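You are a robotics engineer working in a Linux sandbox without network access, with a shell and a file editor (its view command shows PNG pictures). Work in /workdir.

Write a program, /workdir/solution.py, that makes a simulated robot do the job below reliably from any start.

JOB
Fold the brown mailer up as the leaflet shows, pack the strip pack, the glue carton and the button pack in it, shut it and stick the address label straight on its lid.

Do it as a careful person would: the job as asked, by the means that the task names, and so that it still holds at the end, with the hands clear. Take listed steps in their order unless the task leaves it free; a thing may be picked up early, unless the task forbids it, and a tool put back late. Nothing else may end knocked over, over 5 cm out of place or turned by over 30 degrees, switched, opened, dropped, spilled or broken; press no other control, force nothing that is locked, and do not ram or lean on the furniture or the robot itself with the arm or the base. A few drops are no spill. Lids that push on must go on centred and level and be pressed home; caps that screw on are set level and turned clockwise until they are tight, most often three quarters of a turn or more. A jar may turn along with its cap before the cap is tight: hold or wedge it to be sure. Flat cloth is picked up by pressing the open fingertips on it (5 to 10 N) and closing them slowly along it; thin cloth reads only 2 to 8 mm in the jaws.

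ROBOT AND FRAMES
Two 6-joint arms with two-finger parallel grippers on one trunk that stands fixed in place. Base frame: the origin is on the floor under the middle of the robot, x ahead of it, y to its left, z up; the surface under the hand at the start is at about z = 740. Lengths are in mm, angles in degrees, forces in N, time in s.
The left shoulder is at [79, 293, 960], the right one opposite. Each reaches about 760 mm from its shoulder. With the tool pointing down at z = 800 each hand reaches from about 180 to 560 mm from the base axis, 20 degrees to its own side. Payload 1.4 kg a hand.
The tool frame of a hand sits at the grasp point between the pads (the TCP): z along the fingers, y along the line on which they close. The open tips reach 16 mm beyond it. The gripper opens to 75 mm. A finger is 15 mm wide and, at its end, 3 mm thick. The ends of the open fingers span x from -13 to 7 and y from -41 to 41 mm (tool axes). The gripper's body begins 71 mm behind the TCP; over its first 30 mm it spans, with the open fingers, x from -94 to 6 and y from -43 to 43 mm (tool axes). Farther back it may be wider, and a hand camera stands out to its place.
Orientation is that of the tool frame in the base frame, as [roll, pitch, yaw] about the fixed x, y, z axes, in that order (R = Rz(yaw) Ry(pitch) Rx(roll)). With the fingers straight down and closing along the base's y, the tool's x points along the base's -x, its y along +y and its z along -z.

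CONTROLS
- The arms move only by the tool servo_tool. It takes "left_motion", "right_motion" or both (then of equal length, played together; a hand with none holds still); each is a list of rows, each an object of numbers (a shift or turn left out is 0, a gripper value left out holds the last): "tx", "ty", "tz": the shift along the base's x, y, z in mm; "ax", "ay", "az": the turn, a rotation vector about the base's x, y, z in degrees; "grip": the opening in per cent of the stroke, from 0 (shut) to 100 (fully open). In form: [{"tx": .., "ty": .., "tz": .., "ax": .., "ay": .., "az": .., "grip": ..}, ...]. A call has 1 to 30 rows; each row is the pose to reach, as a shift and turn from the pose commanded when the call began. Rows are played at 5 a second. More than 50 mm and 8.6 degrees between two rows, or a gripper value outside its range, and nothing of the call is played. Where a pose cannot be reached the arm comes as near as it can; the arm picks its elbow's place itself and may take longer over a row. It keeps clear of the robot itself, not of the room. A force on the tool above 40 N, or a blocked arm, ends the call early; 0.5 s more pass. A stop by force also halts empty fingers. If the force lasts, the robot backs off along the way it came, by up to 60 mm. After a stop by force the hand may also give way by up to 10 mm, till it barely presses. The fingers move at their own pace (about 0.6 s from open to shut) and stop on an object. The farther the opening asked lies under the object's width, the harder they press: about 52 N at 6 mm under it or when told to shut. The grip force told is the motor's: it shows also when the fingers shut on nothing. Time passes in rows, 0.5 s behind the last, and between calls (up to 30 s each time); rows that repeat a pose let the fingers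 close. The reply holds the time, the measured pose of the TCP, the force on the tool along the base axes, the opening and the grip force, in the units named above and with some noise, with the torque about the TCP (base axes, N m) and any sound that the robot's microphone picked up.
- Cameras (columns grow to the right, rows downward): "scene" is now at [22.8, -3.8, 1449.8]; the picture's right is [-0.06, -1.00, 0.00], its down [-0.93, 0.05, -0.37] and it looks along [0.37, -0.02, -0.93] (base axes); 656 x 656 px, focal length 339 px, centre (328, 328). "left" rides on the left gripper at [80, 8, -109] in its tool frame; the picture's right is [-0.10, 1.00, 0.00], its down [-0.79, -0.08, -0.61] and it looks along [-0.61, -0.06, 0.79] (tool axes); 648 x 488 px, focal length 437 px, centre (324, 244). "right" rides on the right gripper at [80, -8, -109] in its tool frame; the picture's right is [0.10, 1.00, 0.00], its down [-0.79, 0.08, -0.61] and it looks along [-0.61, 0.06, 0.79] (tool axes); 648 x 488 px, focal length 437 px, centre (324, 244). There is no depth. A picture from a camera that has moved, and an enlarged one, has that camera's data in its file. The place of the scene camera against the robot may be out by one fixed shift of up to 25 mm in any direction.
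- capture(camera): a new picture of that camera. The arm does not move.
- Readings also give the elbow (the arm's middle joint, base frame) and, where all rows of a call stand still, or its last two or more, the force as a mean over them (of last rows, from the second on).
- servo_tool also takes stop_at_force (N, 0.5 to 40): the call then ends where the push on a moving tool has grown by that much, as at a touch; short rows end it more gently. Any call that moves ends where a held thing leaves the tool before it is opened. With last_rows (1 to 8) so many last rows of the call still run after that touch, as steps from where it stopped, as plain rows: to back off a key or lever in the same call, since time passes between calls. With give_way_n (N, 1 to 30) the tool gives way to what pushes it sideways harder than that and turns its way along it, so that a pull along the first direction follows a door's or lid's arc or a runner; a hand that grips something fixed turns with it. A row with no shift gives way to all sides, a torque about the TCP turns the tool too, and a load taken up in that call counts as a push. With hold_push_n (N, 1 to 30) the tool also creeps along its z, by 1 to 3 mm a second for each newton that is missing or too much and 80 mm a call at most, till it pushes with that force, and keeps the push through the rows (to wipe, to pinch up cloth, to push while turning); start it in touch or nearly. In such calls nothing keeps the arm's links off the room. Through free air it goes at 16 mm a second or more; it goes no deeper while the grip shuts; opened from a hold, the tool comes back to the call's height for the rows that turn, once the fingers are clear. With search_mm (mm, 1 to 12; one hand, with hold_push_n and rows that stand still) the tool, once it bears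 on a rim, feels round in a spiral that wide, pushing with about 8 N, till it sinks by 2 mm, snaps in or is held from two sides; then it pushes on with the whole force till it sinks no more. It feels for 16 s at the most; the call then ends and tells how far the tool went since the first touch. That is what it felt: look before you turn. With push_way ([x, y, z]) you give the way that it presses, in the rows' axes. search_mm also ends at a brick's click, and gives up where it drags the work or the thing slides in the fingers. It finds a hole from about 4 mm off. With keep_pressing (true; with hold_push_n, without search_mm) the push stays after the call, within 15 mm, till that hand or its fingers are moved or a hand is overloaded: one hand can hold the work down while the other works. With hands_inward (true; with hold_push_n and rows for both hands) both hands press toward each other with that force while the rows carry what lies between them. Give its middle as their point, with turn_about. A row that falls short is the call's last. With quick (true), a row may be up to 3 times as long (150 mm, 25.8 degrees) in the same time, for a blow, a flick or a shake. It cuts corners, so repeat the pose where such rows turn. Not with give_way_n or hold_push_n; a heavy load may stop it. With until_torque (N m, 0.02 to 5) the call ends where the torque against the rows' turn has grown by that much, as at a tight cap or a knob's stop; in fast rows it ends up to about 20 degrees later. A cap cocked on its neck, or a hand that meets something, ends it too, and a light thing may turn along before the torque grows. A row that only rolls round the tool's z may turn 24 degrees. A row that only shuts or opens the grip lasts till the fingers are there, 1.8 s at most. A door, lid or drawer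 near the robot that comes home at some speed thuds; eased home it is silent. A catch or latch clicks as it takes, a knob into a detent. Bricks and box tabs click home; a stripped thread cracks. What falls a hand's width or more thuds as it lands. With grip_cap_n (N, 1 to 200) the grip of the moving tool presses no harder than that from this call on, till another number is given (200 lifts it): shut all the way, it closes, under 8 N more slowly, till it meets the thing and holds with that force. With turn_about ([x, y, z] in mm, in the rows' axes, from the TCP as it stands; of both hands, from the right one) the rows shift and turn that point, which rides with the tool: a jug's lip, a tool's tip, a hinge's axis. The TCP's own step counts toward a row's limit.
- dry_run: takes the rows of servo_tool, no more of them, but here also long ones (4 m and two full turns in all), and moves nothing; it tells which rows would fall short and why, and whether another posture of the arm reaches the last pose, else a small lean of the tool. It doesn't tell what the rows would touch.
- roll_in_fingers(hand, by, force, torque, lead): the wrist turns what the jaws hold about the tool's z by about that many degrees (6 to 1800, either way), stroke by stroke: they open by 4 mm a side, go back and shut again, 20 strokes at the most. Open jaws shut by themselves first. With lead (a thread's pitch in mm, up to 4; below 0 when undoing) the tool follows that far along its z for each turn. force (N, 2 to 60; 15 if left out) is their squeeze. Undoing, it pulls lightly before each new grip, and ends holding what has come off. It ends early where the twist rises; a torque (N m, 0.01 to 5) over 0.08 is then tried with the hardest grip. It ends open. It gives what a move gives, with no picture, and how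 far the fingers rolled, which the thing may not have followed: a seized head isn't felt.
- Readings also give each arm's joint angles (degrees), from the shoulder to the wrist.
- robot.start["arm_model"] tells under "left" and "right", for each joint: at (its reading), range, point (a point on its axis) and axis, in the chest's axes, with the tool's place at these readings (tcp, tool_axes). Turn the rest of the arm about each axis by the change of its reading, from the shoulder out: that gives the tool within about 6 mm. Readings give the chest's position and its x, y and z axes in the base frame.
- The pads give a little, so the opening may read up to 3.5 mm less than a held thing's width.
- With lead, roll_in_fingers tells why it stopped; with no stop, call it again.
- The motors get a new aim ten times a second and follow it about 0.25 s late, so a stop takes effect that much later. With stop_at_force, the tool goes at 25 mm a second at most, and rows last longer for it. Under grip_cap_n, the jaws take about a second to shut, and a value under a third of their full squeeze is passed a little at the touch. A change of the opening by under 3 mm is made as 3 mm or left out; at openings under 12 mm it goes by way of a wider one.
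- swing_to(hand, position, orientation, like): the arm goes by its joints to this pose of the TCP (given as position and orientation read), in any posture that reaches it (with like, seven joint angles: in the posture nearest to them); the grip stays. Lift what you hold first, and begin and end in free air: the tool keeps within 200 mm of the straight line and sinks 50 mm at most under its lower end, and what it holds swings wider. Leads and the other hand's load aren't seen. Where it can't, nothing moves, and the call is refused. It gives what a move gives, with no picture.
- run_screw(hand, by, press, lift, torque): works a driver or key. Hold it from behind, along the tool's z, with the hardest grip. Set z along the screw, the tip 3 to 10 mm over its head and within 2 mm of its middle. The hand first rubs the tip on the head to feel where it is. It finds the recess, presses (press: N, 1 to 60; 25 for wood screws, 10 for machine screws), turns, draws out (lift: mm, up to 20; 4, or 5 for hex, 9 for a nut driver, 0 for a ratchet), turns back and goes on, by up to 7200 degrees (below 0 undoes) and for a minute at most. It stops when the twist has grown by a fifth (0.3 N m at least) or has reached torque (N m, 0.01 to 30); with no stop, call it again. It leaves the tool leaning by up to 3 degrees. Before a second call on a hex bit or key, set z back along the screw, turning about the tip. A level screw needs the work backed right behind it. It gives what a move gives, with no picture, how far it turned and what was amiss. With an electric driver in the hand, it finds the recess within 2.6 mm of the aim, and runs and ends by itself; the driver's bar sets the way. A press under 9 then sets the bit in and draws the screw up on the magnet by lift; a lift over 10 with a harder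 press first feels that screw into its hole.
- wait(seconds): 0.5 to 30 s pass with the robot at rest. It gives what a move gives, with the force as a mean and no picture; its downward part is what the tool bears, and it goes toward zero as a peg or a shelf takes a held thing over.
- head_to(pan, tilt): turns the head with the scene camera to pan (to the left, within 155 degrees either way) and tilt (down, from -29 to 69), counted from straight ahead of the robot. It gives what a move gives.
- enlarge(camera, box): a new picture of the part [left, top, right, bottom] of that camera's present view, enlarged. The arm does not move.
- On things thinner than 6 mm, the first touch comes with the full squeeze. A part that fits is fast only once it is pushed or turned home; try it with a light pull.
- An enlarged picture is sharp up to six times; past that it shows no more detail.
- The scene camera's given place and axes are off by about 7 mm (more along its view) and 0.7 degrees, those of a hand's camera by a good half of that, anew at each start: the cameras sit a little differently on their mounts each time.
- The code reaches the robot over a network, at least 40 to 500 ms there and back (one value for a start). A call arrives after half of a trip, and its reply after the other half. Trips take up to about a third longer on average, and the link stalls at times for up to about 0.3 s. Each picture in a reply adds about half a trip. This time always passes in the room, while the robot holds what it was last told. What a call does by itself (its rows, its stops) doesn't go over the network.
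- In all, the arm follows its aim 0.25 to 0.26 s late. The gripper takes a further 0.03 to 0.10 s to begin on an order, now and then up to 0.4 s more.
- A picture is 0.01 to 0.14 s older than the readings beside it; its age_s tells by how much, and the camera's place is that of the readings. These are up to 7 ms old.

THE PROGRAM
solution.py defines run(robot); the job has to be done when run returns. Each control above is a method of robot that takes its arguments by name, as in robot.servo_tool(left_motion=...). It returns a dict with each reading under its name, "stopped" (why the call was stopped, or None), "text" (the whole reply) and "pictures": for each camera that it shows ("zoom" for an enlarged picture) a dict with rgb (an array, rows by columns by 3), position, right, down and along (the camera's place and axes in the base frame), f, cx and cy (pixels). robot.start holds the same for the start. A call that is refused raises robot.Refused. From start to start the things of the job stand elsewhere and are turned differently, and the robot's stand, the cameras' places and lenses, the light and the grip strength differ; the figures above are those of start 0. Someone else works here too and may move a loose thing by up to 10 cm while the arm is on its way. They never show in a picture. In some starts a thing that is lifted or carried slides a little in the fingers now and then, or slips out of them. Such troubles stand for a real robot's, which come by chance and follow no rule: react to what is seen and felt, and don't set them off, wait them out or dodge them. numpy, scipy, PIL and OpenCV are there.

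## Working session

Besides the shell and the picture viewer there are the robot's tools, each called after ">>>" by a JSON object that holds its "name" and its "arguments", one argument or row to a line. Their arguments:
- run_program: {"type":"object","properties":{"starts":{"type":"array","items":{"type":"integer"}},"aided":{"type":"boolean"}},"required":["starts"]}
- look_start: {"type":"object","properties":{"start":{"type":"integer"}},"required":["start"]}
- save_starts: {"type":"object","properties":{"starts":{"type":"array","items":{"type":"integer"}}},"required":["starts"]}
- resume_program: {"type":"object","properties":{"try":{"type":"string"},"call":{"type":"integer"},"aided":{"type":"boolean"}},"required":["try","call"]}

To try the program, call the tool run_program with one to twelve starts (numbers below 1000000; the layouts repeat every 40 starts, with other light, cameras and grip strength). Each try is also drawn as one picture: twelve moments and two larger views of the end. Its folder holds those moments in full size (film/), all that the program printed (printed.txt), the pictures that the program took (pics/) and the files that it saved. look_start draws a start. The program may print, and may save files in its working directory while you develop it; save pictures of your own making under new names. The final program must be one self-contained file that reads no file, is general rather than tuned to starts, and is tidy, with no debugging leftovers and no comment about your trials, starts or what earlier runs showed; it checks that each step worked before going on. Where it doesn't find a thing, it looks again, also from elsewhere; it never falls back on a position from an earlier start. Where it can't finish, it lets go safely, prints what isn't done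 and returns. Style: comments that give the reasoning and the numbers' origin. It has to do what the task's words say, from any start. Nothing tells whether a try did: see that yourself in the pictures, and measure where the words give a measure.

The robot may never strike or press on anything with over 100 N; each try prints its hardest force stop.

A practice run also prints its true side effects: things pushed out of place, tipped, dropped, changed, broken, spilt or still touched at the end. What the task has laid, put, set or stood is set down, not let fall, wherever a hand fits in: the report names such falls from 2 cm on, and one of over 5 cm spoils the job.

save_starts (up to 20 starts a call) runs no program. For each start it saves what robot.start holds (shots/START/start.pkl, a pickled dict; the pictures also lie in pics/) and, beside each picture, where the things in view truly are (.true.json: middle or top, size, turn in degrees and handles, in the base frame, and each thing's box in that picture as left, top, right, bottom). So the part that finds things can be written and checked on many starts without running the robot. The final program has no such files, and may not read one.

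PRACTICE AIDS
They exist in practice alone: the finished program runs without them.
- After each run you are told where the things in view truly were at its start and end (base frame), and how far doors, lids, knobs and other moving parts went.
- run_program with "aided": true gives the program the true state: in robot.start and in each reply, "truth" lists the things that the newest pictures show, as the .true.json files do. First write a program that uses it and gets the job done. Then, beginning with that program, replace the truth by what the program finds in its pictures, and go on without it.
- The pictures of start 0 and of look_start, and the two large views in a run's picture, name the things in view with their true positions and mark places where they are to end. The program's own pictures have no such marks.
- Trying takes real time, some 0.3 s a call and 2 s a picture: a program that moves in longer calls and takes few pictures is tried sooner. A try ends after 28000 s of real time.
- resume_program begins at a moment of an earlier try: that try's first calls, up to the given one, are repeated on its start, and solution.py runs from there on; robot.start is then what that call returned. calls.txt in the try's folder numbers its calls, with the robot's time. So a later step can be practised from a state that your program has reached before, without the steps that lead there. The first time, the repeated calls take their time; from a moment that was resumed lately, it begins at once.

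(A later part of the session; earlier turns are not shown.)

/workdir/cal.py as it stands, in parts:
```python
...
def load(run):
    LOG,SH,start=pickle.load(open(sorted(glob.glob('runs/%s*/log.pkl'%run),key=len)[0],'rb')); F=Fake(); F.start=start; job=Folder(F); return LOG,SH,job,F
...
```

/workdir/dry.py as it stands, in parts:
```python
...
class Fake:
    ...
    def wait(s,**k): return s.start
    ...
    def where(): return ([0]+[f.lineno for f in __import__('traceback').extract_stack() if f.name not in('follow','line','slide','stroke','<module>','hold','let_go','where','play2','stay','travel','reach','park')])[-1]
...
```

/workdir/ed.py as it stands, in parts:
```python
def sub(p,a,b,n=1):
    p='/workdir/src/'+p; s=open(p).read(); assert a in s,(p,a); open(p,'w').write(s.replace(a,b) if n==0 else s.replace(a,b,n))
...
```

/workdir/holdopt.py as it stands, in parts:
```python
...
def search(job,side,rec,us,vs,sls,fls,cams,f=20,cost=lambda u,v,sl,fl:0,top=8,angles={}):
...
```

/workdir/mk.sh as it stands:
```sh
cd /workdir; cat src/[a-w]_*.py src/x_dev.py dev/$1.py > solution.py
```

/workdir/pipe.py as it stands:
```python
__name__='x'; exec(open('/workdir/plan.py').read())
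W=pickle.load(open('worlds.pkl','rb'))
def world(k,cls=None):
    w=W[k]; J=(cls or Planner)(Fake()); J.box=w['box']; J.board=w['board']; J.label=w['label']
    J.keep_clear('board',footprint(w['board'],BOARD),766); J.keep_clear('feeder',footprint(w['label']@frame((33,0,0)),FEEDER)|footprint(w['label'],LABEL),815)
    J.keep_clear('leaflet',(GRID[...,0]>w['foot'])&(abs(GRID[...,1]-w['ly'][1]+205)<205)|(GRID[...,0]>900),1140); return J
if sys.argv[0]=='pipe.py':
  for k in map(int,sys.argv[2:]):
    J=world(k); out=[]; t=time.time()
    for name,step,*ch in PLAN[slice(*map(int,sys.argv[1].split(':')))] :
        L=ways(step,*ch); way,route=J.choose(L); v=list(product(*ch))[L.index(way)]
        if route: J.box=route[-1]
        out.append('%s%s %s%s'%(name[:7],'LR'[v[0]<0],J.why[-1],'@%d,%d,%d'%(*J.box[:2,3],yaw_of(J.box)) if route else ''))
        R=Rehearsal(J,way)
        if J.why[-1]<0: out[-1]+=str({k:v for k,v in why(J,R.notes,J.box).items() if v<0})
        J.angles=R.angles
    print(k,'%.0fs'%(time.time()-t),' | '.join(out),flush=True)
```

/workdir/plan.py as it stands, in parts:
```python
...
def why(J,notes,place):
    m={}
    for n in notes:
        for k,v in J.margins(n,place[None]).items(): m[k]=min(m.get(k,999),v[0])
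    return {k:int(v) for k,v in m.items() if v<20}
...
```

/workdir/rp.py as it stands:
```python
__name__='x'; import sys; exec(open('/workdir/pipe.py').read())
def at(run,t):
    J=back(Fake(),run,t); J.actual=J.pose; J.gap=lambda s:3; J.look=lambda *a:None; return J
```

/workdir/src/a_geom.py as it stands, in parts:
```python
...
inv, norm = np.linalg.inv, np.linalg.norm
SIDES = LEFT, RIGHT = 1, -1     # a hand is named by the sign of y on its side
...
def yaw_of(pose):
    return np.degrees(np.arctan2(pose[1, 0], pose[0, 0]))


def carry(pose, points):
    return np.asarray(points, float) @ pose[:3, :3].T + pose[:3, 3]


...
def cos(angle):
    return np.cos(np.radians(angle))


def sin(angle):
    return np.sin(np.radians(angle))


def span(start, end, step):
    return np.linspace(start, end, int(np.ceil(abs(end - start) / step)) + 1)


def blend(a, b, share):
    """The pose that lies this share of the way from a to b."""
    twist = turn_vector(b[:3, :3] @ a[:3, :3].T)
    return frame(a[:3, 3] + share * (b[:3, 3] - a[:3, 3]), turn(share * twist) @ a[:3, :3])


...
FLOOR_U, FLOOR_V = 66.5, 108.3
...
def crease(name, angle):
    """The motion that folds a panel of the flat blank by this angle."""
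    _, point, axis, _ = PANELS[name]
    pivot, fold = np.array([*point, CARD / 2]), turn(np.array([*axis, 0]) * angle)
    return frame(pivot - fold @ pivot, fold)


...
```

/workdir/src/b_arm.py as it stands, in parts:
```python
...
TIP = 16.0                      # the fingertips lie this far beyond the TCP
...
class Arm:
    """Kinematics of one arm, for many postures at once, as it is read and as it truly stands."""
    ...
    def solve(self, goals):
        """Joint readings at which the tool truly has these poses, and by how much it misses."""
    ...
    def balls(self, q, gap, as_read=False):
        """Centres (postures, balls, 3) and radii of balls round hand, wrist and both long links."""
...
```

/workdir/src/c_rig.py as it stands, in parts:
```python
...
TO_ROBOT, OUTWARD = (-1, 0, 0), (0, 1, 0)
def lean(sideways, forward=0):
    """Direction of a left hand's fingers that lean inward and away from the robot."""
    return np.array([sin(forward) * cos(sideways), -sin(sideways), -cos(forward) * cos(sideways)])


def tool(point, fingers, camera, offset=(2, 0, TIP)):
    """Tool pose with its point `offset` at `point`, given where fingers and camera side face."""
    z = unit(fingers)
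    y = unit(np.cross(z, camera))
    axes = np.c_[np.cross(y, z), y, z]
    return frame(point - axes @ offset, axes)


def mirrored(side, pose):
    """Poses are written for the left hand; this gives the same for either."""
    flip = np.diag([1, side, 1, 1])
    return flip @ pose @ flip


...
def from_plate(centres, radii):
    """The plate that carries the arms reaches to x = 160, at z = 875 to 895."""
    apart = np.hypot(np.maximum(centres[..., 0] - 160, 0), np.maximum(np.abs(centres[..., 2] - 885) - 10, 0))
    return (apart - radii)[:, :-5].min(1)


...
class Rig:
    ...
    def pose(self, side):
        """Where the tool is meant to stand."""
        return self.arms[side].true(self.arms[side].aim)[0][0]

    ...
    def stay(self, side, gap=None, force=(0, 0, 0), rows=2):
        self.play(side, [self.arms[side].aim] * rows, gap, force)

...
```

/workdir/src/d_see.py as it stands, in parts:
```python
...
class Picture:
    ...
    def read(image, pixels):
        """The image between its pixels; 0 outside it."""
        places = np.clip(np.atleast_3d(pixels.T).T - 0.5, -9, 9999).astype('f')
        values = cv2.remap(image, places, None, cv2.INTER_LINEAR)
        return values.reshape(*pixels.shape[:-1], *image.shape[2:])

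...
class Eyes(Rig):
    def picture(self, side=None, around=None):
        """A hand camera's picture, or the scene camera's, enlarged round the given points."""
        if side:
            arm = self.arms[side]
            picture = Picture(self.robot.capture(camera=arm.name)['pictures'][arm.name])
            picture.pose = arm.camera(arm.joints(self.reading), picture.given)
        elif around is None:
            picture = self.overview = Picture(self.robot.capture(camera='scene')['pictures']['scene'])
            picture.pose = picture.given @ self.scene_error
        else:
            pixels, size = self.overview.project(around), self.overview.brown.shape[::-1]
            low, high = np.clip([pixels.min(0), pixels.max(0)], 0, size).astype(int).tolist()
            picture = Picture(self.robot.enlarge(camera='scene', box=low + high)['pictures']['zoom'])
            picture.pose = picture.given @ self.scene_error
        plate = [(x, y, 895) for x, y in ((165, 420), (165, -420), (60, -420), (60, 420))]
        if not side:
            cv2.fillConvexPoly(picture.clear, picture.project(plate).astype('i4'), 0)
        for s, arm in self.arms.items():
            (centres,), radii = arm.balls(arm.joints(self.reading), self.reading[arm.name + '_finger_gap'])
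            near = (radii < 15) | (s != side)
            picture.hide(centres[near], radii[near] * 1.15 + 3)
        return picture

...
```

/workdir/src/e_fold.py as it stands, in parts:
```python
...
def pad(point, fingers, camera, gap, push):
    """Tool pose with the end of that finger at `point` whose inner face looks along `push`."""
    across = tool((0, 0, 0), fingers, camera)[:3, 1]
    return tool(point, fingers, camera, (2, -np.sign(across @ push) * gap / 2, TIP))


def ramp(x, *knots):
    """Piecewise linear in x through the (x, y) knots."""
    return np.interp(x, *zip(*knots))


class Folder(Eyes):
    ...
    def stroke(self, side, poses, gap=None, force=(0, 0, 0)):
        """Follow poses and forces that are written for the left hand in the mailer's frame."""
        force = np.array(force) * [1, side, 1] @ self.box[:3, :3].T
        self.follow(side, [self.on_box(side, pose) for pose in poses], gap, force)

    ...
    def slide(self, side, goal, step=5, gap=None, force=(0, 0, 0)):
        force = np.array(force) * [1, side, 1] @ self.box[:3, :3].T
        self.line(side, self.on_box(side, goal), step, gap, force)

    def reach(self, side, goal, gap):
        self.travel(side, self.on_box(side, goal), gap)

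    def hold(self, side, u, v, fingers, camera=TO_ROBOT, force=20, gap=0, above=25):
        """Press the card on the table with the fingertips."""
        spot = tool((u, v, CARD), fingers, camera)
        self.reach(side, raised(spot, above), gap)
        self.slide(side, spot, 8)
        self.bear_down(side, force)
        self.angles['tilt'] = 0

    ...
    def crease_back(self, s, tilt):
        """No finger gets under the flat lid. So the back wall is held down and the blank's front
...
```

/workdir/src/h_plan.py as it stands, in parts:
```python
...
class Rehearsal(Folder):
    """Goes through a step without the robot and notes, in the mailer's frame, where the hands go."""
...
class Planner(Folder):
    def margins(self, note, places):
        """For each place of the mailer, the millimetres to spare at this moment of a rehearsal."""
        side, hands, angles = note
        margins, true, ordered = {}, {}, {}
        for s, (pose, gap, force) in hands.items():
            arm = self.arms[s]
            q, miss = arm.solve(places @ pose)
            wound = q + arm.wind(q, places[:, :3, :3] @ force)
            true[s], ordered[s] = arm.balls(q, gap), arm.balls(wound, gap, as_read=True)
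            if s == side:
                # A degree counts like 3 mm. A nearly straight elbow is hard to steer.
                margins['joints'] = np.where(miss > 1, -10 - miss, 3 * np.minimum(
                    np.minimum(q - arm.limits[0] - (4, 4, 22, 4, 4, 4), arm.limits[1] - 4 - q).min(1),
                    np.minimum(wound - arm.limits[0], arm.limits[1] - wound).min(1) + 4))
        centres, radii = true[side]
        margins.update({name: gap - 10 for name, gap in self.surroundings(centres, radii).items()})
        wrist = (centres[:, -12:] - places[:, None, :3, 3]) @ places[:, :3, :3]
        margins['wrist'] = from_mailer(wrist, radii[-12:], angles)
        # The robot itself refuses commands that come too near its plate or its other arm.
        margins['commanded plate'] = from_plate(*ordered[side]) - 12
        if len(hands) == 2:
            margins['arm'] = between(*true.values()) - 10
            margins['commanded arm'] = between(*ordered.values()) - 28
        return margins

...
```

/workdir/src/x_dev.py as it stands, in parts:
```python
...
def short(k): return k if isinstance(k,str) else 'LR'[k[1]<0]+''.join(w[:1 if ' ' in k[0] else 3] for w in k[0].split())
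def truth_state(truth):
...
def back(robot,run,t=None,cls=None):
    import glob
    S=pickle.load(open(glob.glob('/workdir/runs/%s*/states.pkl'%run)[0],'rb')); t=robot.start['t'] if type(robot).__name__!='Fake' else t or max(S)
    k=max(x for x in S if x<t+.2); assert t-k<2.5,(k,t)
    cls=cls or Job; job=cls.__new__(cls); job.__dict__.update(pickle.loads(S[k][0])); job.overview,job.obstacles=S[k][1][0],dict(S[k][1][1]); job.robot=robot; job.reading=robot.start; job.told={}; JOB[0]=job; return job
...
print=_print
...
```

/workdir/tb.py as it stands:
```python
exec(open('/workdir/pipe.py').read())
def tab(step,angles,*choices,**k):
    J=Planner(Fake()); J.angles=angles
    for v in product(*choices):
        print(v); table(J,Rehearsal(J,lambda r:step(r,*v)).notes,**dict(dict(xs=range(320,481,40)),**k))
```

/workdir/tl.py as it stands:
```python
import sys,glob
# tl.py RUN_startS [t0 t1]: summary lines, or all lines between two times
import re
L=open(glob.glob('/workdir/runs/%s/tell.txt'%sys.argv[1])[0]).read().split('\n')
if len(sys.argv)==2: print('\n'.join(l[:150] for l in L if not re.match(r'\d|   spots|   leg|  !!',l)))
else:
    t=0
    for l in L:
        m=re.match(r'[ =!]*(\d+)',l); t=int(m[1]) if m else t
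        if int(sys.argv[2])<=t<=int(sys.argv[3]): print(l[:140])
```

```bash
cd /workdir && cat > an6.py <<'E'
__name__='x'; exec(open('/workdir/pipe.py').read())
D=pickle.load(open('runs/074_start36/dry.pkl','rb')); arm=Arm(LEFT,Fake().start)
ok=[];no=[]
for C,P,q,r in D:
    t=r['text']; m=re.search(r'short by ([\d.]+) mm',t)
    L=norm(C[:3,3]-P[:3,3]); end=1-float(m[1])/L if m else 1
    qq,miss=arm.solve([blend(C,P,k) for k in np.linspace(0.4,1,25)*end])
    c,rad=arm.balls(qq,40,True); ap=(np.hypot(np.maximum(c[...,0]-160,0),np.maximum(np.abs(c[...,2]-885)-10,0))-rad)[:,:-5]
    i,k=np.unravel_index(ap.argmin(),ap.shape)
    (no if m else ok).append((ap[i,k],i,k,*c[i,k],rad[k],L*.025))
ok,no=np.array(ok),np.array(no); pickle.dump((ok,no),open('v/pl.pkl','wb'))
print('ok',np.percentile(ok[:,0],[0,2,5,10,20,50]).round(),'no',np.percentile(no[:,0],[5,20,50,80,90,95,100]).round())
print(no[np.argsort(-no[:,0])][:22].round()); print(ok[np.argsort(ok[:,0])][:22].round())
E
python3 an6.py
```

```text
ok [-20. -20. -18. -12.  -3.  16.] no [-20. -14.  -2.  11.  16.  23.  34.]
[[ 34.  21.  20. 198. 244. 837.  20.   6.]
 [ 33.  21.  20. 198. 312. 838.  20.   5.]
 [ 32.  24.  15. 192. 360. 842.  14.   7.]
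 [ 29.  24.  15. 183. 197. 839.  14.   7.]
 [ 28.  24.  20. 148. 299. 943.  20.   7.]
 [ 27.  24.  15. 197. 207. 857.  14.   6.]
 [ 26.  24.  21. 173. 349. 928.   9.   7.]
 [ 26.  24.  15. 195.  60. 855.  14.   7.]
 [ 25.  24.  20. 133. 246. 940.  20.   6.]
 [ 24.  24.  52. 188. 117. 853.  12.   7.]
 [ 24.  22.  20. 192. 398. 845.  20.   6.]
 [ 19.  24.  52. 186. 154. 857.  12.   7.]
 [ 19.  24.  56. 188.  19. 861.  12.   7.]
 [ 18.  24.  12. 181. 112. 851.  14.   8.]
 [ 18.  24.   0. 179. -30. 849.  14.   6.]
 [ 18.  24.  56. 190. -67. 870.  12.   7.]
 [ 18.  24.  20. 185. 369. 847.  20.   6.]
 [ 17.  24.  20. 142. 277. 932.  20.   7.]
 [ 16.  24.  20. 169. -33. 930.  20.   7.]
 [ 16.  24.  12. 189. 187. 868.  14.   7.]
 [ 16.  24.  15. 181. 202. 854.  14.   6.]
 [ 16.  24.  21. 174. 304. 915.   9.   6.]]
[[ -20.   20.   20.  124.   83.  895.   20.    6.]
 [ -20.   21.   20.  156.   98.  886.   20.    4.]
 [ -20.   23.   20.  159.    0.  894.   20.    7.]
 [ -20.   20.   20.  149.  112.  893.   20.    6.]
 [ -20.   19.   20.  159.  215.  889.   20.    7.]
 [ -20.   17.   20.  130.  108.  893.   20.    6.]
 [ -20.   22.   20.  159.   40.  889.   20.    5.]
 [ -20.   23.   20.  159.  227.  884.   20.    6.]
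 [ -20.   24.   20.  158.  214.  880.   20.    4.]
 [ -20.   24.   20.  112.  383.  895.   20.    7.]
 [ -20.   22.   20.  158.  205.  881.   20.    7.]
 [ -20.   24.   20.  149.  378.  895.   20.    5.]
 [ -17.   24.   20.  133.  204.  898.   20.    7.]
 [ -17.   24.   20.  162.  218.  897.   20.    5.]
 [ -17.   24.   20.  134.  360.  898.   20.    6.]
 [ -15.   24.   20.  165. -125.  892.   20.    6.]
 [ -14.   24.   20.  141.  126.  901.   20.    6.]
 [ -14.   24.   20.  138.  118.  901.   20.    7.]
 [ -14.   24.   20.  144.  258.  901.   20.    6.]
 [ -13.   24.   20.  162.  336.  902.   20.    6.]
 [ -13.   24.   15.  161.  305.  895.   14.    6.]
 [ -13.   24.   20.  167.  253.  880.   20.    4.]]
```

```bash
cd /workdir && cat > an6.py <<'E'
__name__='x'; exec(open('/workdir/pipe.py').read())
from scipy.optimize import differential_evolution as de
D=pickle.load(open('runs/074_start36/dry.pkl','rb')); arm=Arm(LEFT,Fake().start)
CC=[];Y=[]
for C,P,q,r in D:
    qq,miss=arm.solve([blend(C,P,k) for k in np.linspace(0.5,1,16)])
    c,rad=arm.balls(qq,40,True); CC.append(c[:,:-5]); Y.append('body' in r['text'])
CC=np.array(CC,'f'); Y=np.array(Y); rad=rad[:-5]; n=len(rad)
g=np.zeros(n,int); g[:16]=1; g[16:20]=2; g[20]=3; g[21:23]=4; g[57:]=5
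def d(p):
    ap=np.hypot(np.maximum(CC[...,0]-p[0],0),np.maximum(np.abs(CC[...,2]-p[1])-p[2],0))-rad-p[3:][g]
    return ap.min((1,2))
def loss(p): return np.sum(np.minimum(np.logaddexp(0,np.where(Y,1,-1)*d(p)/3),4))
r=de(loss,[(120,190),(850,910),(0,30)]+[(-25,30)]*6,maxiter=25,popsize=8,seed=0,polish=False); print(r.x.round(),r.fun)
x=d(r.x); print('refused though clear',np.sort(x[Y])[-12:].round(),'accepted though not',np.sort(x[~Y])[:12].round())
E
time python3 an6.py
```

```text
[160. 850.  10.   6.   5.  12.  -3.  15.   1.] 71.59702582513533
refused though clear [ 3.  3.  4.  5.  5.  6.  6.  8. 10. 12. 12. 15.] accepted though not [-9. -6. -6. -5. -4. -3. -3. -3. -2. -2. -1. -1.]
real	0m36.117s
user	0m36.069s
sys	0m0.232s
```

```bash
cd /workdir && cat ed.py plan.py | head -50; python3 - <<'E'
exec(open('ed.py').read())
sub('src/c_rig.py','reaches to x = 160, at z = 875 to 895.','reaches to x = 160, at z = 840 to 862.')
sub('src/c_rig.py','np.abs(centres[..., 2] - 885) - 10, 0))','np.abs(centres[..., 2] - 851) - 11, 0))')
sub('src/d_see.py','[(x, y, 895) for x, y in ((165, 420), (165, -420)','[(x, y, 862) for x, y in ((165, 420), (165, -420)')
sub('src/h_plan.py',"from_plate(*ordered[side]) - 12","from_plate(*ordered[side]) - 18")
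E
sh mk.sh f1; cat > t1.py <<'E'
exec(open('/workdir/rp.py').read())
J=at('073_start10',186); print(J.box[:2,3],yaw_of(J.box))
for s in SIDES: print(why(J,Rehearsal(J,lambda r:r.crease_back(s,8)).notes,J.box))
E
python3 t1.py; python3 -c "
import pickle;W=pickle.load(open('worlds.pkl','rb'));print(sorted(int(w['foot']) for w in (W.values() if isinstance(W,dict) else W)))"
```

```text
def sub(p,a,b,n=1):
    p='/workdir/src/'+p; s=open(p).read(); assert a in s,(p,a); open(p,'w').write(s.replace(a,b) if n==0 else s.replace(a,b,n))
def cut(p,a,b,new):
    p='/workdir/src/'+p; s=open(p).read(); i=s.index(a); j=s.index(b,i+1) if b else len(s); open(p,'w').write(s[:i]+new+s[j:])
exec(open('/workdir/dry.py').read())
import time
def A(**k):
    a={}
    for n,v in k.items():
        if n in('front','back','lid','tuck'): a[n]=v
        elif n=='ears': a.update({(w+' ear',s):v for w in('front','back') for s in(1,-1)})
        elif n=='rolled':
            for s in v: a.update({('outer',s):90,('top',s):81,('inner',s):99})
        elif n=='wings':
            for s in v: a[('wing',s)]=100
    return a
UP=dict(front=86,back=86,ears=85); BOX=dict(front=88,back=88,ears=90,rolled=(1,-1))
def chain(j,s,u=-34):
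    j.hold(-s,-25,40,lean(15,16),TO_ROBOT,20); j.lift_chain(s,u); j.angles['top',s]=25; j.angles['inner',s]=0; j.raise_side(s); j.roll(s)
def chain2(j,s,u=-30):
    j.take_wall(-s); j.stay(-s,force=(0,0,-18)); j.lift_chain(s,u); j.angles['top',s]=25; j.angles['inner',s]=0; j.raise_side(s); j.roll(s)
def wing(j,s): j.take_wall(-s,35,-30); j.stay(-s,force=(0,0,-18)); j.fold_wing(s)
STEPS={'crease_back':(lambda j:j.crease_back(1),{}),'raise_lid':(lambda j:j.raise_lid(1),A(back=13)),'front':(lambda j:j.fold_front(1),A(back=86,front=14)),
'bear':(lambda j:j.fold_ear(1,'back'),A(front=80,back=80)),'fear':(lambda j:j.fold_ear(1,'front'),A(front=80,back=75)),
'sfront':(lambda j:(j.hold(-1,-25,40,lean(15,16),TO_ROBOT,20),j.straighten(1,'front')),A(front=70,back=70,ears=83)),
'sback':(lambda j:(j.hold(-1,-25,40,lean(15,16),TO_ROBOT,20),j.straighten(1,'back')),A(front=82,back=70,ears=83)),
'chain':(lambda j:chain(j,1),A(**UP)),'chain2':(lambda j:chain2(j,1),A(**UP,rolled=(-1,))),'wing':(lambda j:wing(j,1),A(**BOX)),
'tuck':(lambda j:j.fold_tuck(1),A(**BOX,wings=(1,-1))),'shut':(lambda j:j.shut(1),A(**BOX,wings=(1,-1),tuck=42))}
def why(J,notes,place):
    m={}
    for n in notes:
        for k,v in J.margins(n,place[None]).items(): m[k]=min(m.get(k,999),v[0])
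    return {k:int(v) for k,v in m.items() if v<20}
def table(J,notes,xs=range(300,461,20),ys=range(200,-201,-50),ps=range(-30,31,10)):
    P=np.array([flat(x,y,p) for x in xs[::-1] for p in ps for y in ys]); t=time.time(); S=J.spare(notes,P).reshape(len(xs),len(ps),len(ys))
    print('    '+' '.join(('%d'%p).center(len(ys)) for p in ps),len(notes),'%.1fs'%(time.time()-t),'best %d'%S.max(),P[S.argmax()][:2,3],yaw_of(P[S.argmax()]).round(),why(J,notes,P[S.argmax()]))
    for x,r in zip(xs[::-1],S):
        if r.max()>-10: print(x,'|'.join(''.join(' ' if v<=-10 else '.' if v<0 else str(min(9,int(v/5))) for v in q) for q in r))
if __name__=='__main__':
    J=Planner(Fake())
    for n in sys.argv[1:] or STEPS:
        f,a=STEPS[n]; J.angles=a; print(n); table(J,Rehearsal(J,f).notes)
[349.4 -55.7] -13.23857962292538
{'plate': 15, 'commanded plate': 11}
{'plate': -4, 'commanded plate': -17, 'commanded arm': -4}
[704, 705, 709, 713, 714, 717, 717, 717, 717, 721, 723, 724, 725, 725, 726, 727, 728, 729, 730, 731, 733, 735, 738, 738, 738, 740, 750, 767, 767, 769, 775, 776, 785, 785, 786, 786, 809, 829, 841, 841]Traceback (most recent call last):
  File "<stdin>", line 2, in <module>
  File "<string>", line 2, in sub
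FileNotFoundError: [Errno 2] No such file or directory: '/workdir/src/src/c_rig.py'
```

```bash
cd /workdir && python3 - <<'E'
exec(open('ed.py').read())
sub('c_rig.py','reaches to x = 160, at z = 875 to 895.','reaches to x = 160, at z = 840 to 862.')
sub('c_rig.py','np.abs(centres[..., 2] - 885) - 10, 0))','np.abs(centres[..., 2] - 851) - 11, 0))')
sub('d_see.py','[(x, y, 895) for x, y in ((165, 420), (165, -420)','[(x, y, 862) for x, y in ((165, 420), (165, -420)')
sub('h_plan.py',"from_plate(*ordered[side]) - 12","from_plate(*ordered[side]) - 18")
E
sh mk.sh f1; python3 t1.py; cat > t2.py <<'E'
exec(open('/workdir/tb.py').read())
def cb(self,s,tilt,side,follow,top,v,held):
    radius, gap = FLOOR_U + 139, 60
    def at(a, out=0, up=0):
        point = (FLOOR_U - radius * cos(a) - out, v, radius * sin(a) + up)
        return pad(point, lean(side, tilt - follow * a), OUTWARD, gap, (1, 0, 0))
    self.hold(-s, 108, held, lean(30, 10), (-0.3, 1, 0), 21)
    self.reach(s, at(0, 8, 20), gap)
    self.slide(s, at(0, 8), 6)
    arc = span(0, top, 3)
    self.stroke(s, [at(a) for a in arc], force=[9 * np.array([cos(a), -0.3, -sin(a)]) for a in arc])
tab(cb,{},[1],[6],[0,15],[.6],[28,48],[55],[35],xs=range(340,401,20))
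E
python3 t2.py
```

```text
[349.4 -55.7] -13.23857962292538
{'plate': 1, 'commanded plate': -6}
{'plate': -3, 'commanded plate': -21, 'commanded arm': -4}
(1, 6, 0, 0.6, 28, 55, 35)
400 04444332 |55432110 | 21100.  | 00..    |         |         |         
380 04333322 |5443221. |321111.  | 0000    |  ..     |         |         
360 03333322 |2222221. |111110.  | 000.    | ...     |         |         
340 .........|........ |         |.....    |         |         |         
(1, 6, 0, 0.6, 48, 55, 35)
400 0..      |210.     | ..      |         |         |         |         
380 0...     |100.     |0..      | .       |         |         |         
360 0....    |10...    |1..      | .       |         |         |         
340 ..       |.....    |         |..       |         |         |         
(1, 6, 15, 0.6, 28, 55, 35)
400  06777651|188765444| 75443334| 23322221|  221110 |   0.0.  |         
380  06667655|166665444|555543334| 43322331|  222220.|   001.  |         
360  14444444|122222222|111111111| 00000000| 0000000.|         |         
340  11111111|.........|         |         |         |         |         
(1, 6, 15, 0.6, 48, 55, 35)
400  0.      |1211.    | 44321   | 2210..  |  10...  |   ..    |         
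380  010     |13331.   |454321.  | 3210..  |  00.... |   ..    |         
360  1210    |122221   |1111110  | 0000... | 000.... |         |         
340  11110   |.......  |         |         |         |         |         
```

```bash
cd /workdir && python3 tl.py 073_start36 | tail -12 | cut -c1-150; grep -n "tipped" runs/073_start36/tell.txt | head -2; n=$(grep -n "tipped" runs/073_start36/tell.txt | head -1 | cut -d: -f1); sed -n "$((n-4)),$((n+32))p" runs/073_start36/tell.txt | cut -c1-150
```

```text
   1095 [466.4 -50.5  20.8] Lout=38 Linn=9 Ltop=34 
   1137 [329.6 315.6   1.4] Rfe=70 front=80 back=80 Lout=77 Linn=98 Ltop=12 
Rolling a side wall: an arm was stopped on its way
    1160.1 stopped in row 6 (right hand): the arm was blocked; the commanded pose is n [[0, 3, 4, 11, 0, 0], [0, 5, 2, 2, 1, 1], [1, 0, 0], [0, 0, -4]
   1176 [293.2 305.2 -58.9] back=83 Lout=51 Linn=64 Ltop=14 
Rolling a side wall: the hands cannot reach the mailer to slide it
    1175.6  [[1, 2, -3, 1, 2, 2], [-4, 4, 3, -2, -2, -4], [-5, -3, -3], [5, -2, 4]] []
   1186 [293.2 305.2 -58.9] Lout=51 Linn=64 Ltop=14 
Rolling a side wall: the hands cannot reach the mailer to slide it
    1185.7  [[1, 2, -2, 1, 2, 2], [-4, 4, 3, -2, -2, -4], [-5, -3, -3], [6, 0, 3]] []
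   1196 [293.2 305.2 -58.9] Lout=51 Linn=64 Ltop=14 
FAILED Failed('Rolling a side wall did not work') [1613, 1495, 1475, 398]
158:1066 tipped [15.2 -2.6 -2.9] box[490.7 -35.1  21.9  15. ] front=89 back=77
   1054 [471.1 -48.2  21.2]  
   leg [469.9 -50.7  21.9] [471.1 -48.2  21.2]
== 1054.1 Rolling a side wall (1, (78, 28), -40, 8) (-21, 16)
1063 gripped 2.4 [ 1.6 -2.4 -0.2] box[472.  -41.1  21.8   0. ] Rfe=74 front=74 Rbe=77 back=79
1066 tipped [15.2 -2.6 -2.9] box[490.7 -35.1  21.9  15. ] front=89 back=77
1074 under [-0.6  1.9  0.4] box[496.4 -35.8  21.8  14. ]
1078 down [-6.2 -5.2 -2.7] F15 box[467.8 -43.9  20.5   0. ] Linn=3 Ltop=3 Lout=6
1079 load 0.3 [ 3.7 -5.7  4. ] F13 Linn=8 Ltop=9 Lout=19
1081 load 0.2 [ 3.  -2.6 -0.8] F13 Lout=38
1082 load 0.6 [ 1.1  3.6 -1.1] F12 box[466.7 -43.9  21.3   0. ] Lout=51
1084 load 0.7 [ 1.9  1.9 -0.2] F13 Lout=68
1085 load 1.0 [2.  2.4 1.1] F14 Linn=6 Ltop=7 Lfe=89 Lout=85 Lbe=88
1087 load 3.0 [ 1.  -2.1  1.9] F12 Linn=13 Ltop=15 Lout=90 Lbe=91
1088 load 2.9 [ 1.1 -1.7  0.8] F11 Ltop=34 Lbe=94
1090 load 3.1 [ 1.2 -0.3  1.2] F12 Ltop=51 Lbe=97
1091 load 3.9 [1.2 1.  2.3] F12 Linn=20 Ltop=57
1094 eased [ -1.8   7.4 -10.2] F13 Linn=9 Ltop=34 Lout=38 Lfe=87 Lbe=86
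1095 off [ 0.4 -2.7  3.2] F13
   1095 [466.4 -50.5  20.8] Lout=38 Linn=9 Ltop=34 
1102 beside [-0.1  2.5 -3.3] F13
1106 v90 [ 1.  -3.4 -4.2] F11 Ltop=43 Linn=11 Lout=90 Lfe=90 Lbe=94
1109 v50 [ 6.8 -7.4  6.6] F13 Linn=84 Ltop=37
1112 v101 [  9.1 -26.1  32.9] F12 Linn=119 Lout=87 Ltop=-8 Lbe=89
1114 gap 66.2 [  9.9 -25.8  32.6] F13
1116 f8 [  8.7 -24.9  21. ] F13 Linn=107 Ltop=10
1118 f14 [  3.  -22.8   3.8] F13 box[465.  -43.4  21.7   0. ] Ltop=15
1119 f20 [  1.6 -22.7   2.9] F12 Linn=103 Ltop=18
1122 open [  4.3 -24.3   5.3] F12 back=79
1125 out [ 11.5  12.4 -27.8] F13 box[429.2  -9.2  26.3  12. ] Linn=96 Lout=80 Ltop=15 Rout=10
   1137 [329.6 315.6   1.4] Rfe=70 front=80 back=80 Lout=77 Linn=98 Ltop=12 
   spots [ -30.    60.     2.8    0.  -220.     2.8] 0
Rolling a side wall: an arm was stopped on its way
    1160.1 stopped in row 6 (right hand): the arm was blocked; the commanded pose is n [[0, 3, 4, 11, 0, 0], [0, 5, 2, 2, 1, 1], [1, 0, 0], [0, 0, -4]
   1176 [293.2 305.2 -58.9] back=83 Lout=51 Linn=64 Ltop=14 
Rolling a side wall: the hands cannot reach the mailer to slide it
    1175.6  [[1, 2, -3, 1, 2, 2], [-4, 4, 3, -2, -2, -4], [-5, -3, -3], [5, -2, 4]] []
   1186 [293.2 305.2 -58.9] Lout=51 Linn=64 Ltop=14 
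```

```bash
cd /workdir && grep -n "lift_chain" -A48 v/e_fold_071.py | sed -n 1,50p; ls runs | grep -E "^0(49|50|53|56)"; cat runs/050*/printed.txt | cut -c1-170 | head -24
```

```text
217:    def lift_chain(self, s, u=0):
218-        hinge, radius, gap = 183, 77.5, 40
219-
220-        def at(a, out=0, up=0):
221-            point = (u, hinge + radius * cos(a) + out, radius * sin(a) + up + ramp(a, (0, 0), (20, 3), (45, -3), (70, -6)))
222-            return pad(point, lean(ramp(a, (0, 8), (40, -10)), ramp(a, (0, 8), (70, 20))), TO_ROBOT, gap, (0, -1, 0))
223-
224-        self.reach(s, at(0, 10, 25), gap)
225-        self.slide(s, at(0, 8), 6)
226-        self.stay(s, force=(0, 0, -2), rows=1)
227-        self.stroke(s, [at(0, 0, -1)] * 3, force=[(0, -1.7 * k, -2) for k in (1, 2, 3)]); tell(self,'push',s)
228-        for part in np.array_split(span(0, 69, 3)[1:], 4):
229-            self.stroke(s, [at(a) for a in part],
230-                        force=[ramp(a, (12, 5), (28, 3.8), (69, 3.2)) * np.array([0, -cos(a), -sin(a)])
231-                               + 2.2 * min(a / 30, 1) * np.array([0, -sin(a), cos(a)]) for a in part]); tell(self,'up %d'%part[-1],s)
232-        back = span(66, 24, 6)
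233-        self.stroke(s, [at(a) for a in back], force=[(0, -1.5 * cos(a), -1.5 * sin(a)) for a in back])
234-        self.slide(s, at(24, 14), 8); tell(self,'off',s)
235-        self.angles['top', s] = 25
236-
237-    def raise_side(self, s, u=0):
238-        def carrying(a, gap=60, out=0):
239-            point = (u, 181.3 + 79 * cos(a) + out, 79 * sin(a))
240-            depth = min(ramp(a, (25, 22), (85, 26)), point[2] - 3)
241-            pose = pad(point, lean(ramp(a, (30, 15), (85, 5)), ramp(a, (15, 10), (70, 20))), TO_ROBOT, gap, (0, -1, 0))
242-            return backed(pose, -depth)
243-
244-        first = self.angles['top', s] + self.angles.get(('inner', s), 0)
245-        self.slide(s, carrying(first, 60, 14), 8, 60); tell(self,'beside',s)
246-        self.slide(s, carrying(first), 6)
247-        arc = span(first, 85, 4.5)
248-        self.push(s, [carrying(a) for a in arc], [(0, -sin(a), cos(a)) for a in arc], 1, 4,
249-                  extra=[ramp(a, (30, 2), (70, 0)) * np.array([0, -cos(a), -sin(a)]) for a in arc])
250-        gaps = [48, 36, 24, 12, 0, 0]
251-        self.stroke(s, [carrying(85, max(gap, CARD)) for gap in gaps], gaps, (0, -2, 0)); tell(self,'pinched %.1f'%self.gap(s),s)
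252-
253-        def pinch(outer, top):
254-            return crease(('outer', LEFT), outer) @ crease(('top', LEFT), top - 85) @ carrying(85, CARD)
255-
256-        for part in np.array_split(span(0, 94, 5)[1:], 3):
257-            self.stroke(s, [pinch(o, 85 - 0.84 * o) for o in part], force=[(0, -2.5 * sin(o), 2.5 * cos(o)) for o in part]); tell(self,'outer %d'%part[-1],s)
258-        self.stroke(s, [pinch(o, 85 - o) for o in span(80, 50, 6)]); tell(self,'eased',s)
259-        self.stay(s, gap=30, rows=3); tell(self,'open',s)
260-        self.slide(s, backed(pinch(50, 35), 45), 14); tell(self,'off',s)
261-        self.angles.update({('outer', s): 48, ('top', s): 40})
262-
263-    def roll(self, s):
264-        def at(v, z, gap, forward, sideways=0):
265-            point = (ramp(forward, (22, -5), (44, 22)), v, z)
--
049_start36
050_start36
053_start36
056_start36
470 push [-2.6  4.3  0.5] box[412.4   7.6  -6.6   0. ] Rfe=87 front=82 Rbe=85 back=86 Lfe=80
472 up 18 [-2.4 -0.9 -5.3] Linn=4 Ltop=4 Lout=4
474 up 36 [-2.3  4.1 -3.3] Linn=10 Ltop=11
476 up 54 [-2.1  6.7 -0.8] Linn=18 Ltop=27 Lout=1 Lbe=83
478 up 69 [-2.4 11.3  0.3] Ltop=40
481 off [-3.1 -0.8 -2.6] Linn=6 Ltop=17
483 beside [-0.4  3.1 -1.5]
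486 load 1.1 [-2.7 -0.6 -1.2] Linn=9 Ltop=24
487 load 1.7 [-2.9  2.9 -2.2] Linn=14 Ltop=34 Lout=3
489 load 1.8 [-0.6  0.9  1.2] Linn=18 Ltop=45 Lout=6
490 load 1.9 [-1.5  0.7 -0.4] Ltop=59
492 pinched 2.2 [-0.6 -1.  -1.4] Linn=12 Ltop=68
495 outer 34 [ 0.3 -3.5 -1.6] Linn=8 Ltop=45 Lout=41
497 outer 64 [ 0.  -6.5 -3.6] Linn=4 Ltop=28 Lfe=86 Lout=71 back=84
499 outer 94 [ 0.  4. -7.] Linn=1 Ltop=23 Lfe=90 Lout=90 Lbe=90
501 eased [-0.3 -1.5 -5.6] Linn=5 Ltop=27 Lfe=85 Lout=53 Lbe=83
503 open [-0.2 -3.2 -5.7] Lout=47
505 off [-0.6 -1.4 -0.7] Ltop=29
== cp lifted 504.7
510 beside [-4.7 -0.7 -3.3] Lout=43
512 v141 [-4.8 -6.1 -1.7] Ltop=42 Linn=7 Lout=61
514 v92 [-11.6  -7.2  -8.7] box[412.3   6.6  -6.6   0. ] Ltop=48 Lout=90 Lfe=90 Lbe=90
516 v63 [-9.5  2.9 -7.3] Ltop=68 Linn=29 Lbe=92
518 v62 [-2.9 -7.1 -1.7] Ltop=77 Linn=41 front=84
```

```bash
cd /workdir && grep -n -B3 -A3 " flat " runs/073_start36/tell.txt | cut -c1-150; t=$(grep " flat " runs/073_start36/tell.txt | head -1 | cut -d' ' -f1); awk -v t=$t '$2>t-4 && $2<t+3' runs/073_start36/calls.txt; grep -n -A16 "Folding front (.*72" runs/073_start36/tell.txt | cut -c1-150
```

```text
37-439 up [4.5 2.3 6.5] box[334.   37.    8.5   0. ] Rwin=-16
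38-444 taken [ 0.4  7.7 -7.4] Lbe=-3 back=137 Rbe=-3 lid=2
39-448 out [ 4.3 -0.7  4.8] Rwin=-5
40:453 flat [ 15.6 -32.6  30.3] back=150 Lbe=-31
41-460 out  box[323.7  37.   12.    0. ] Lbe=-14
42-   468 [324.8  31.8  11.7] Rbe=-14 back=86 Lbe=-14 Rwin=-5 
43-   spots [ -30.   150.     2.8  -30.  -220.     2.8] 22
161 450.6 s servo_tool
162 453.4 s servo_tool
46:== 507.9 Folding front (-1, (10, 75), 72) (-26, 18)
47-519 hold [-8.3  9.3 -1.7] F27 box[371.4  37.1  14.7   0. ] back=82
48-528 push [ 4.3 -1.   5.7] F27 front=24
49-530 load 3.3 [ 3.  -0.6  2.2] F29 front=32
50-532 load 2.7 [6.8 0.7 3.3] F30 box[372.4  37.4  15.2   0. ] front=51
51-533 load 2.6 [ 1.4  0.5 -0.8] F29 box[374.  37.  16.   0.] front=59
52-535 load 3.0 [-4.5 -0.4 -2.4] F28 box[376.6  36.4  17.    0. ] front=67
53-537 load 3.9 [-7.7 -0.3 -3.1] F28 box[378.2  36.   17.7   0. ] front=76
54-538 load 6.5 [-13.2  -0.2  -4.3] F29 front=84
55-540 load 6.7 [-3.5  1.1 -2.9] F28 front=116 Rbe=-14
56-542 load 9.0 [-5.8  1.   0.9] F27 front=130
57-543 load 9.0 [-12.1   2.    8.3] F28
58-544 load 9.0 [-12.1   2.    8.3] F27
59-548 back [-1.3 -0.7 -1.2] F30 front=74
60-552 free 
61-   562 [379.8  30.3  17.8] front=74 
62-== 562.2 Folding ('back ear', 1) (1, 'back') (6,)
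```

```bash
cd /workdir && grep "Folding back (.*(1" runs/073_start36/tell.txt | head -2; cat > dev/g2.py <<'E'
Eyes.look=aided_look
def trial(robot):
    job=back(robot,'073_start36'); s=[s for s in SIDES if job.arms[s].gap>10][0]
    here=mirrored(-s,inv(job.box)@job.pose(-s)); forward=np.degrees(np.arctan2(here[0,2],-here[2,2])); print(s,forward)
    def behind(a, out=0, drop=0):
        point = carry(crease('back', a), (160, 85 + out, -drop))
        return tool(point, lean(ramp(a, (100, 55), (150, 25)), forward), TO_ROBOT, (7, 0, TIP))
    def rep(l):
        M,ang,d=truth_state(job.reading['truth']); print(l,job.reading['t'],{short(k):round(v,1) for k,v in ang.items() if abs(v)>2})
    for hold,f in ((0,8),(20,8),(60,8),(5,14)):
        job.stay(-s,force=(0,0,-f),rows=3)
        while hold: job.reading=robot.wait(seconds=min(hold,30)); hold-=min(hold,30)
        rep('held')
        job.stroke(-s,[behind(a) for a in span(172,72,5)]); rep('free')
        job.reading=robot.wait(seconds=20); rep('later')
        job.stroke(-s,[behind(a) for a in span(75,176,4)],force=[(-3*sin(a),0,3*cos(a)-2) for a in span(75,176,4)])
E
sh mk.sh g2
```

```text
== 209.4 Folding back (-1, 8) (11, 10)
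== 371.8 Folding back (-1, (15, -45), 20, 4) (1,)
```

>>> {"name": "resume_program", "arguments": {
  "try": "073_start36",
  "call": 162,
  "aided": true
}}

```text
start 36: the program ran to its end; ended at 677 s after 20 calls; force stops 0; side effects: none; picture: runs/075_start36/film.png
truly, at the start (base frame, mm): brown mailer middle [365.0, -1.0, 741.0], turned -83.0 degrees; strip pack middle [617.0, 342.0, 757.0], turned -90.0 degrees; brown mailer inside top [369.0, 0.0, 743.0], turned -83.0 degrees; glue carton middle [542.0, 343.0, 757.0], turned -90.0 degrees; button pack middle [467.0, 343.0, 757.0], turned -90.0 degrees; address label middle [374.0, -343.0, 815.0], turned -82.0 degrees; brown mailer right front ear middle [280.0, -147.0, 741.0], turned to -0.0 degrees (shut 90.0, open 0.0); brown mailer right outer wall middle [382.0, -145.0, 741.0], turned to 0.0 degrees (shut 90.0, open 0.0); brown mailer front wall middle [263.0, -13.0, 741.0], turned to 0.0 degrees (shut 90.0, open 0.0); brown mailer right wall top middle [387.0, -184.0, 741.0], turned to 0.0 degrees (shut 90.0, open 0.0); brown mailer right inner wall middle [391.0, -223.0, 741.0], turned to 0.0 degrees (shut 90.0, open 0.0); brown mailer right back ear middle [482.0, -123.0, 741.0], turned to 0.0 degrees (shut 90.0, open 0.0); brown mailer back wall middle [467.0, 11.0, 741.0], turned to -0.0 degrees (shut 90.0, open 0.0); brown mailer left front ear middle [248.0, 121.0, 741.0], turned to -0.0 degrees (shut 90.0, open 0.0); label feeder middle [406.0, -338.0, 777.0], turned -82.0 degrees; brown mailer left outer wall middle [348.0, 143.0, 741.0], turned to 0.0 degrees (shut 90.0, open 0.0)
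truly, at the end (base frame, mm): brown mailer middle [285.0, -2.0, 741.0], turned -63.0 degrees; strip pack middle [617.0, 342.0, 757.0], turned -90.0 degrees; brown mailer inside top [288.0, 0.0, 743.0], turned -63.0 degrees; glue carton middle [542.0, 343.0, 757.0], turned -90.0 degrees; address label middle [374.0, -343.0, 815.0], turned -82.0 degrees; brown mailer left back ear middle [291.0, 152.0, 777.0], turned to -17.6 degrees (shut 90.0, open 0.0); brown mailer left outer wall middle [218.0, 127.0, 741.0], turned to -0.0 degrees (shut 90.0, open 0.0); brown mailer left wall top middle [200.0, 163.0, 742.0], turned to 0.3 degrees (shut 90.0, open 0.0); brown mailer back wall middle [345.0, 29.0, 778.0], turned to 88.7 degrees (shut 90.0, open 0.0); brown mailer left lid wing middle [289.0, 141.0, 880.0], turned to 1.2 degrees (shut 90.0, open 0.0); brown mailer right lid wing middle [406.0, -79.0, 880.0], turned to -5.0 degrees (shut 90.0, open 0.0); brown mailer left inner wall middle [182.0, 198.0, 742.0], turned to -0.0 degrees (shut 90.0, open 0.0); brown mailer right front ear middle [259.0, -167.0, 754.0], turned to 0.0 degrees (shut 90.0, open 0.0); brown mailer lid middle [347.0, 30.0, 879.0], turned to -0.2 degrees (shut 90.0, open 0.0); brown mailer right outer wall middle [351.0, -130.0, 742.0], turned to 0.0 degrees (shut 90.0, open 0.0); brown mailer right wall top middle [370.0, -166.0, 742.0], turned to 0.3 degrees (shut 90.0, open 0.0)
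truly, parts that move: brown mailer right front ear turns from 90 (shut) to 0 (open) degrees: -0 at the start, -1.2 to 0.1 on the way, 0 at the end; brown mailer right outer wall turns from 90 (shut) to 0 (open) degrees: 0 at the start, 0 to 2.9 on the way, 0 at the end; brown mailer front wall turns from 90 (shut) to 0 (open) degrees: 0 at the start, 0 to 60.6 on the way, 20.9 at the end; brown mailer right wall top turns from 90 (shut) to 0 (open) degrees: 0 at the start, 0 to 0.3 on the way, 0.3 at the end; brown mailer right inner wall turns from 90 (shut) to 0 (open) degrees: 0 at the start, -0.1 to 0 on the way, -0.1 at the end; brown mailer right back ear turns from 90 (shut) to 0 (open) degrees: 0 at the start, -21 to 0 on the way, -21 at the end; brown mailer back wall turns from 90 (shut) to 0 (open) degrees: -0 at the start, -0 to 152.3 on the way, 88.7 at the end; brown mailer left front ear turns from 90 (shut) to 0 (open) degrees: -0 at the start, -0 to 0.3 on the way, 0.3 at the end
-1 4.000022490739338
held 455.0 {'back': 152.3, 'Lbe': -41.2, 'Rwin': -5.1, 'front': 20.9}
free 460.3 {'Lbe': -21.0, 'back': 88.9, 'Rwin': -5.0}
later 481.0 {'Lbe': -21.0, 'back': 88.9, 'Rwin': -5.0}
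held 509.5 {'Lbe': -20.9, 'back': 90.6, 'Rwin': -5.0}
free 514.7 {'Rwin': -5.0, 'Lbe': -20.9, 'back': 88.8, 'Rbe': -21.0}
later 535.5 {'Rwin': -5.0, 'Lbe': -20.9, 'back': 88.8, 'Rbe': -21.0}
held 604.7 {'Lbe': -18.0, 'back': 88.8, 'Rwin': -5.0}
free 609.9 {'Rwin': -5.0, 'back': 88.8, 'Lbe': -18.0, 'Rbe': -21.0}
later 630.7 {'Rwin': -5.0, 'back': 88.8, 'Lbe': -18.0, 'Rbe': -21.0}
held 644.1 {'Lbe': -18.0, 'back': 88.8, 'Rwin': -5.0}
free 649.4 {'Rwin': -5.0, 'back': 88.8, 'Lbe': -18.0, 'Rbe': -21.0}
later 670.1 {'Rwin': -5.0, 'back': 88.8, 'Lbe': -18.0, 'Rbe': -21.0}
cpu 2
```

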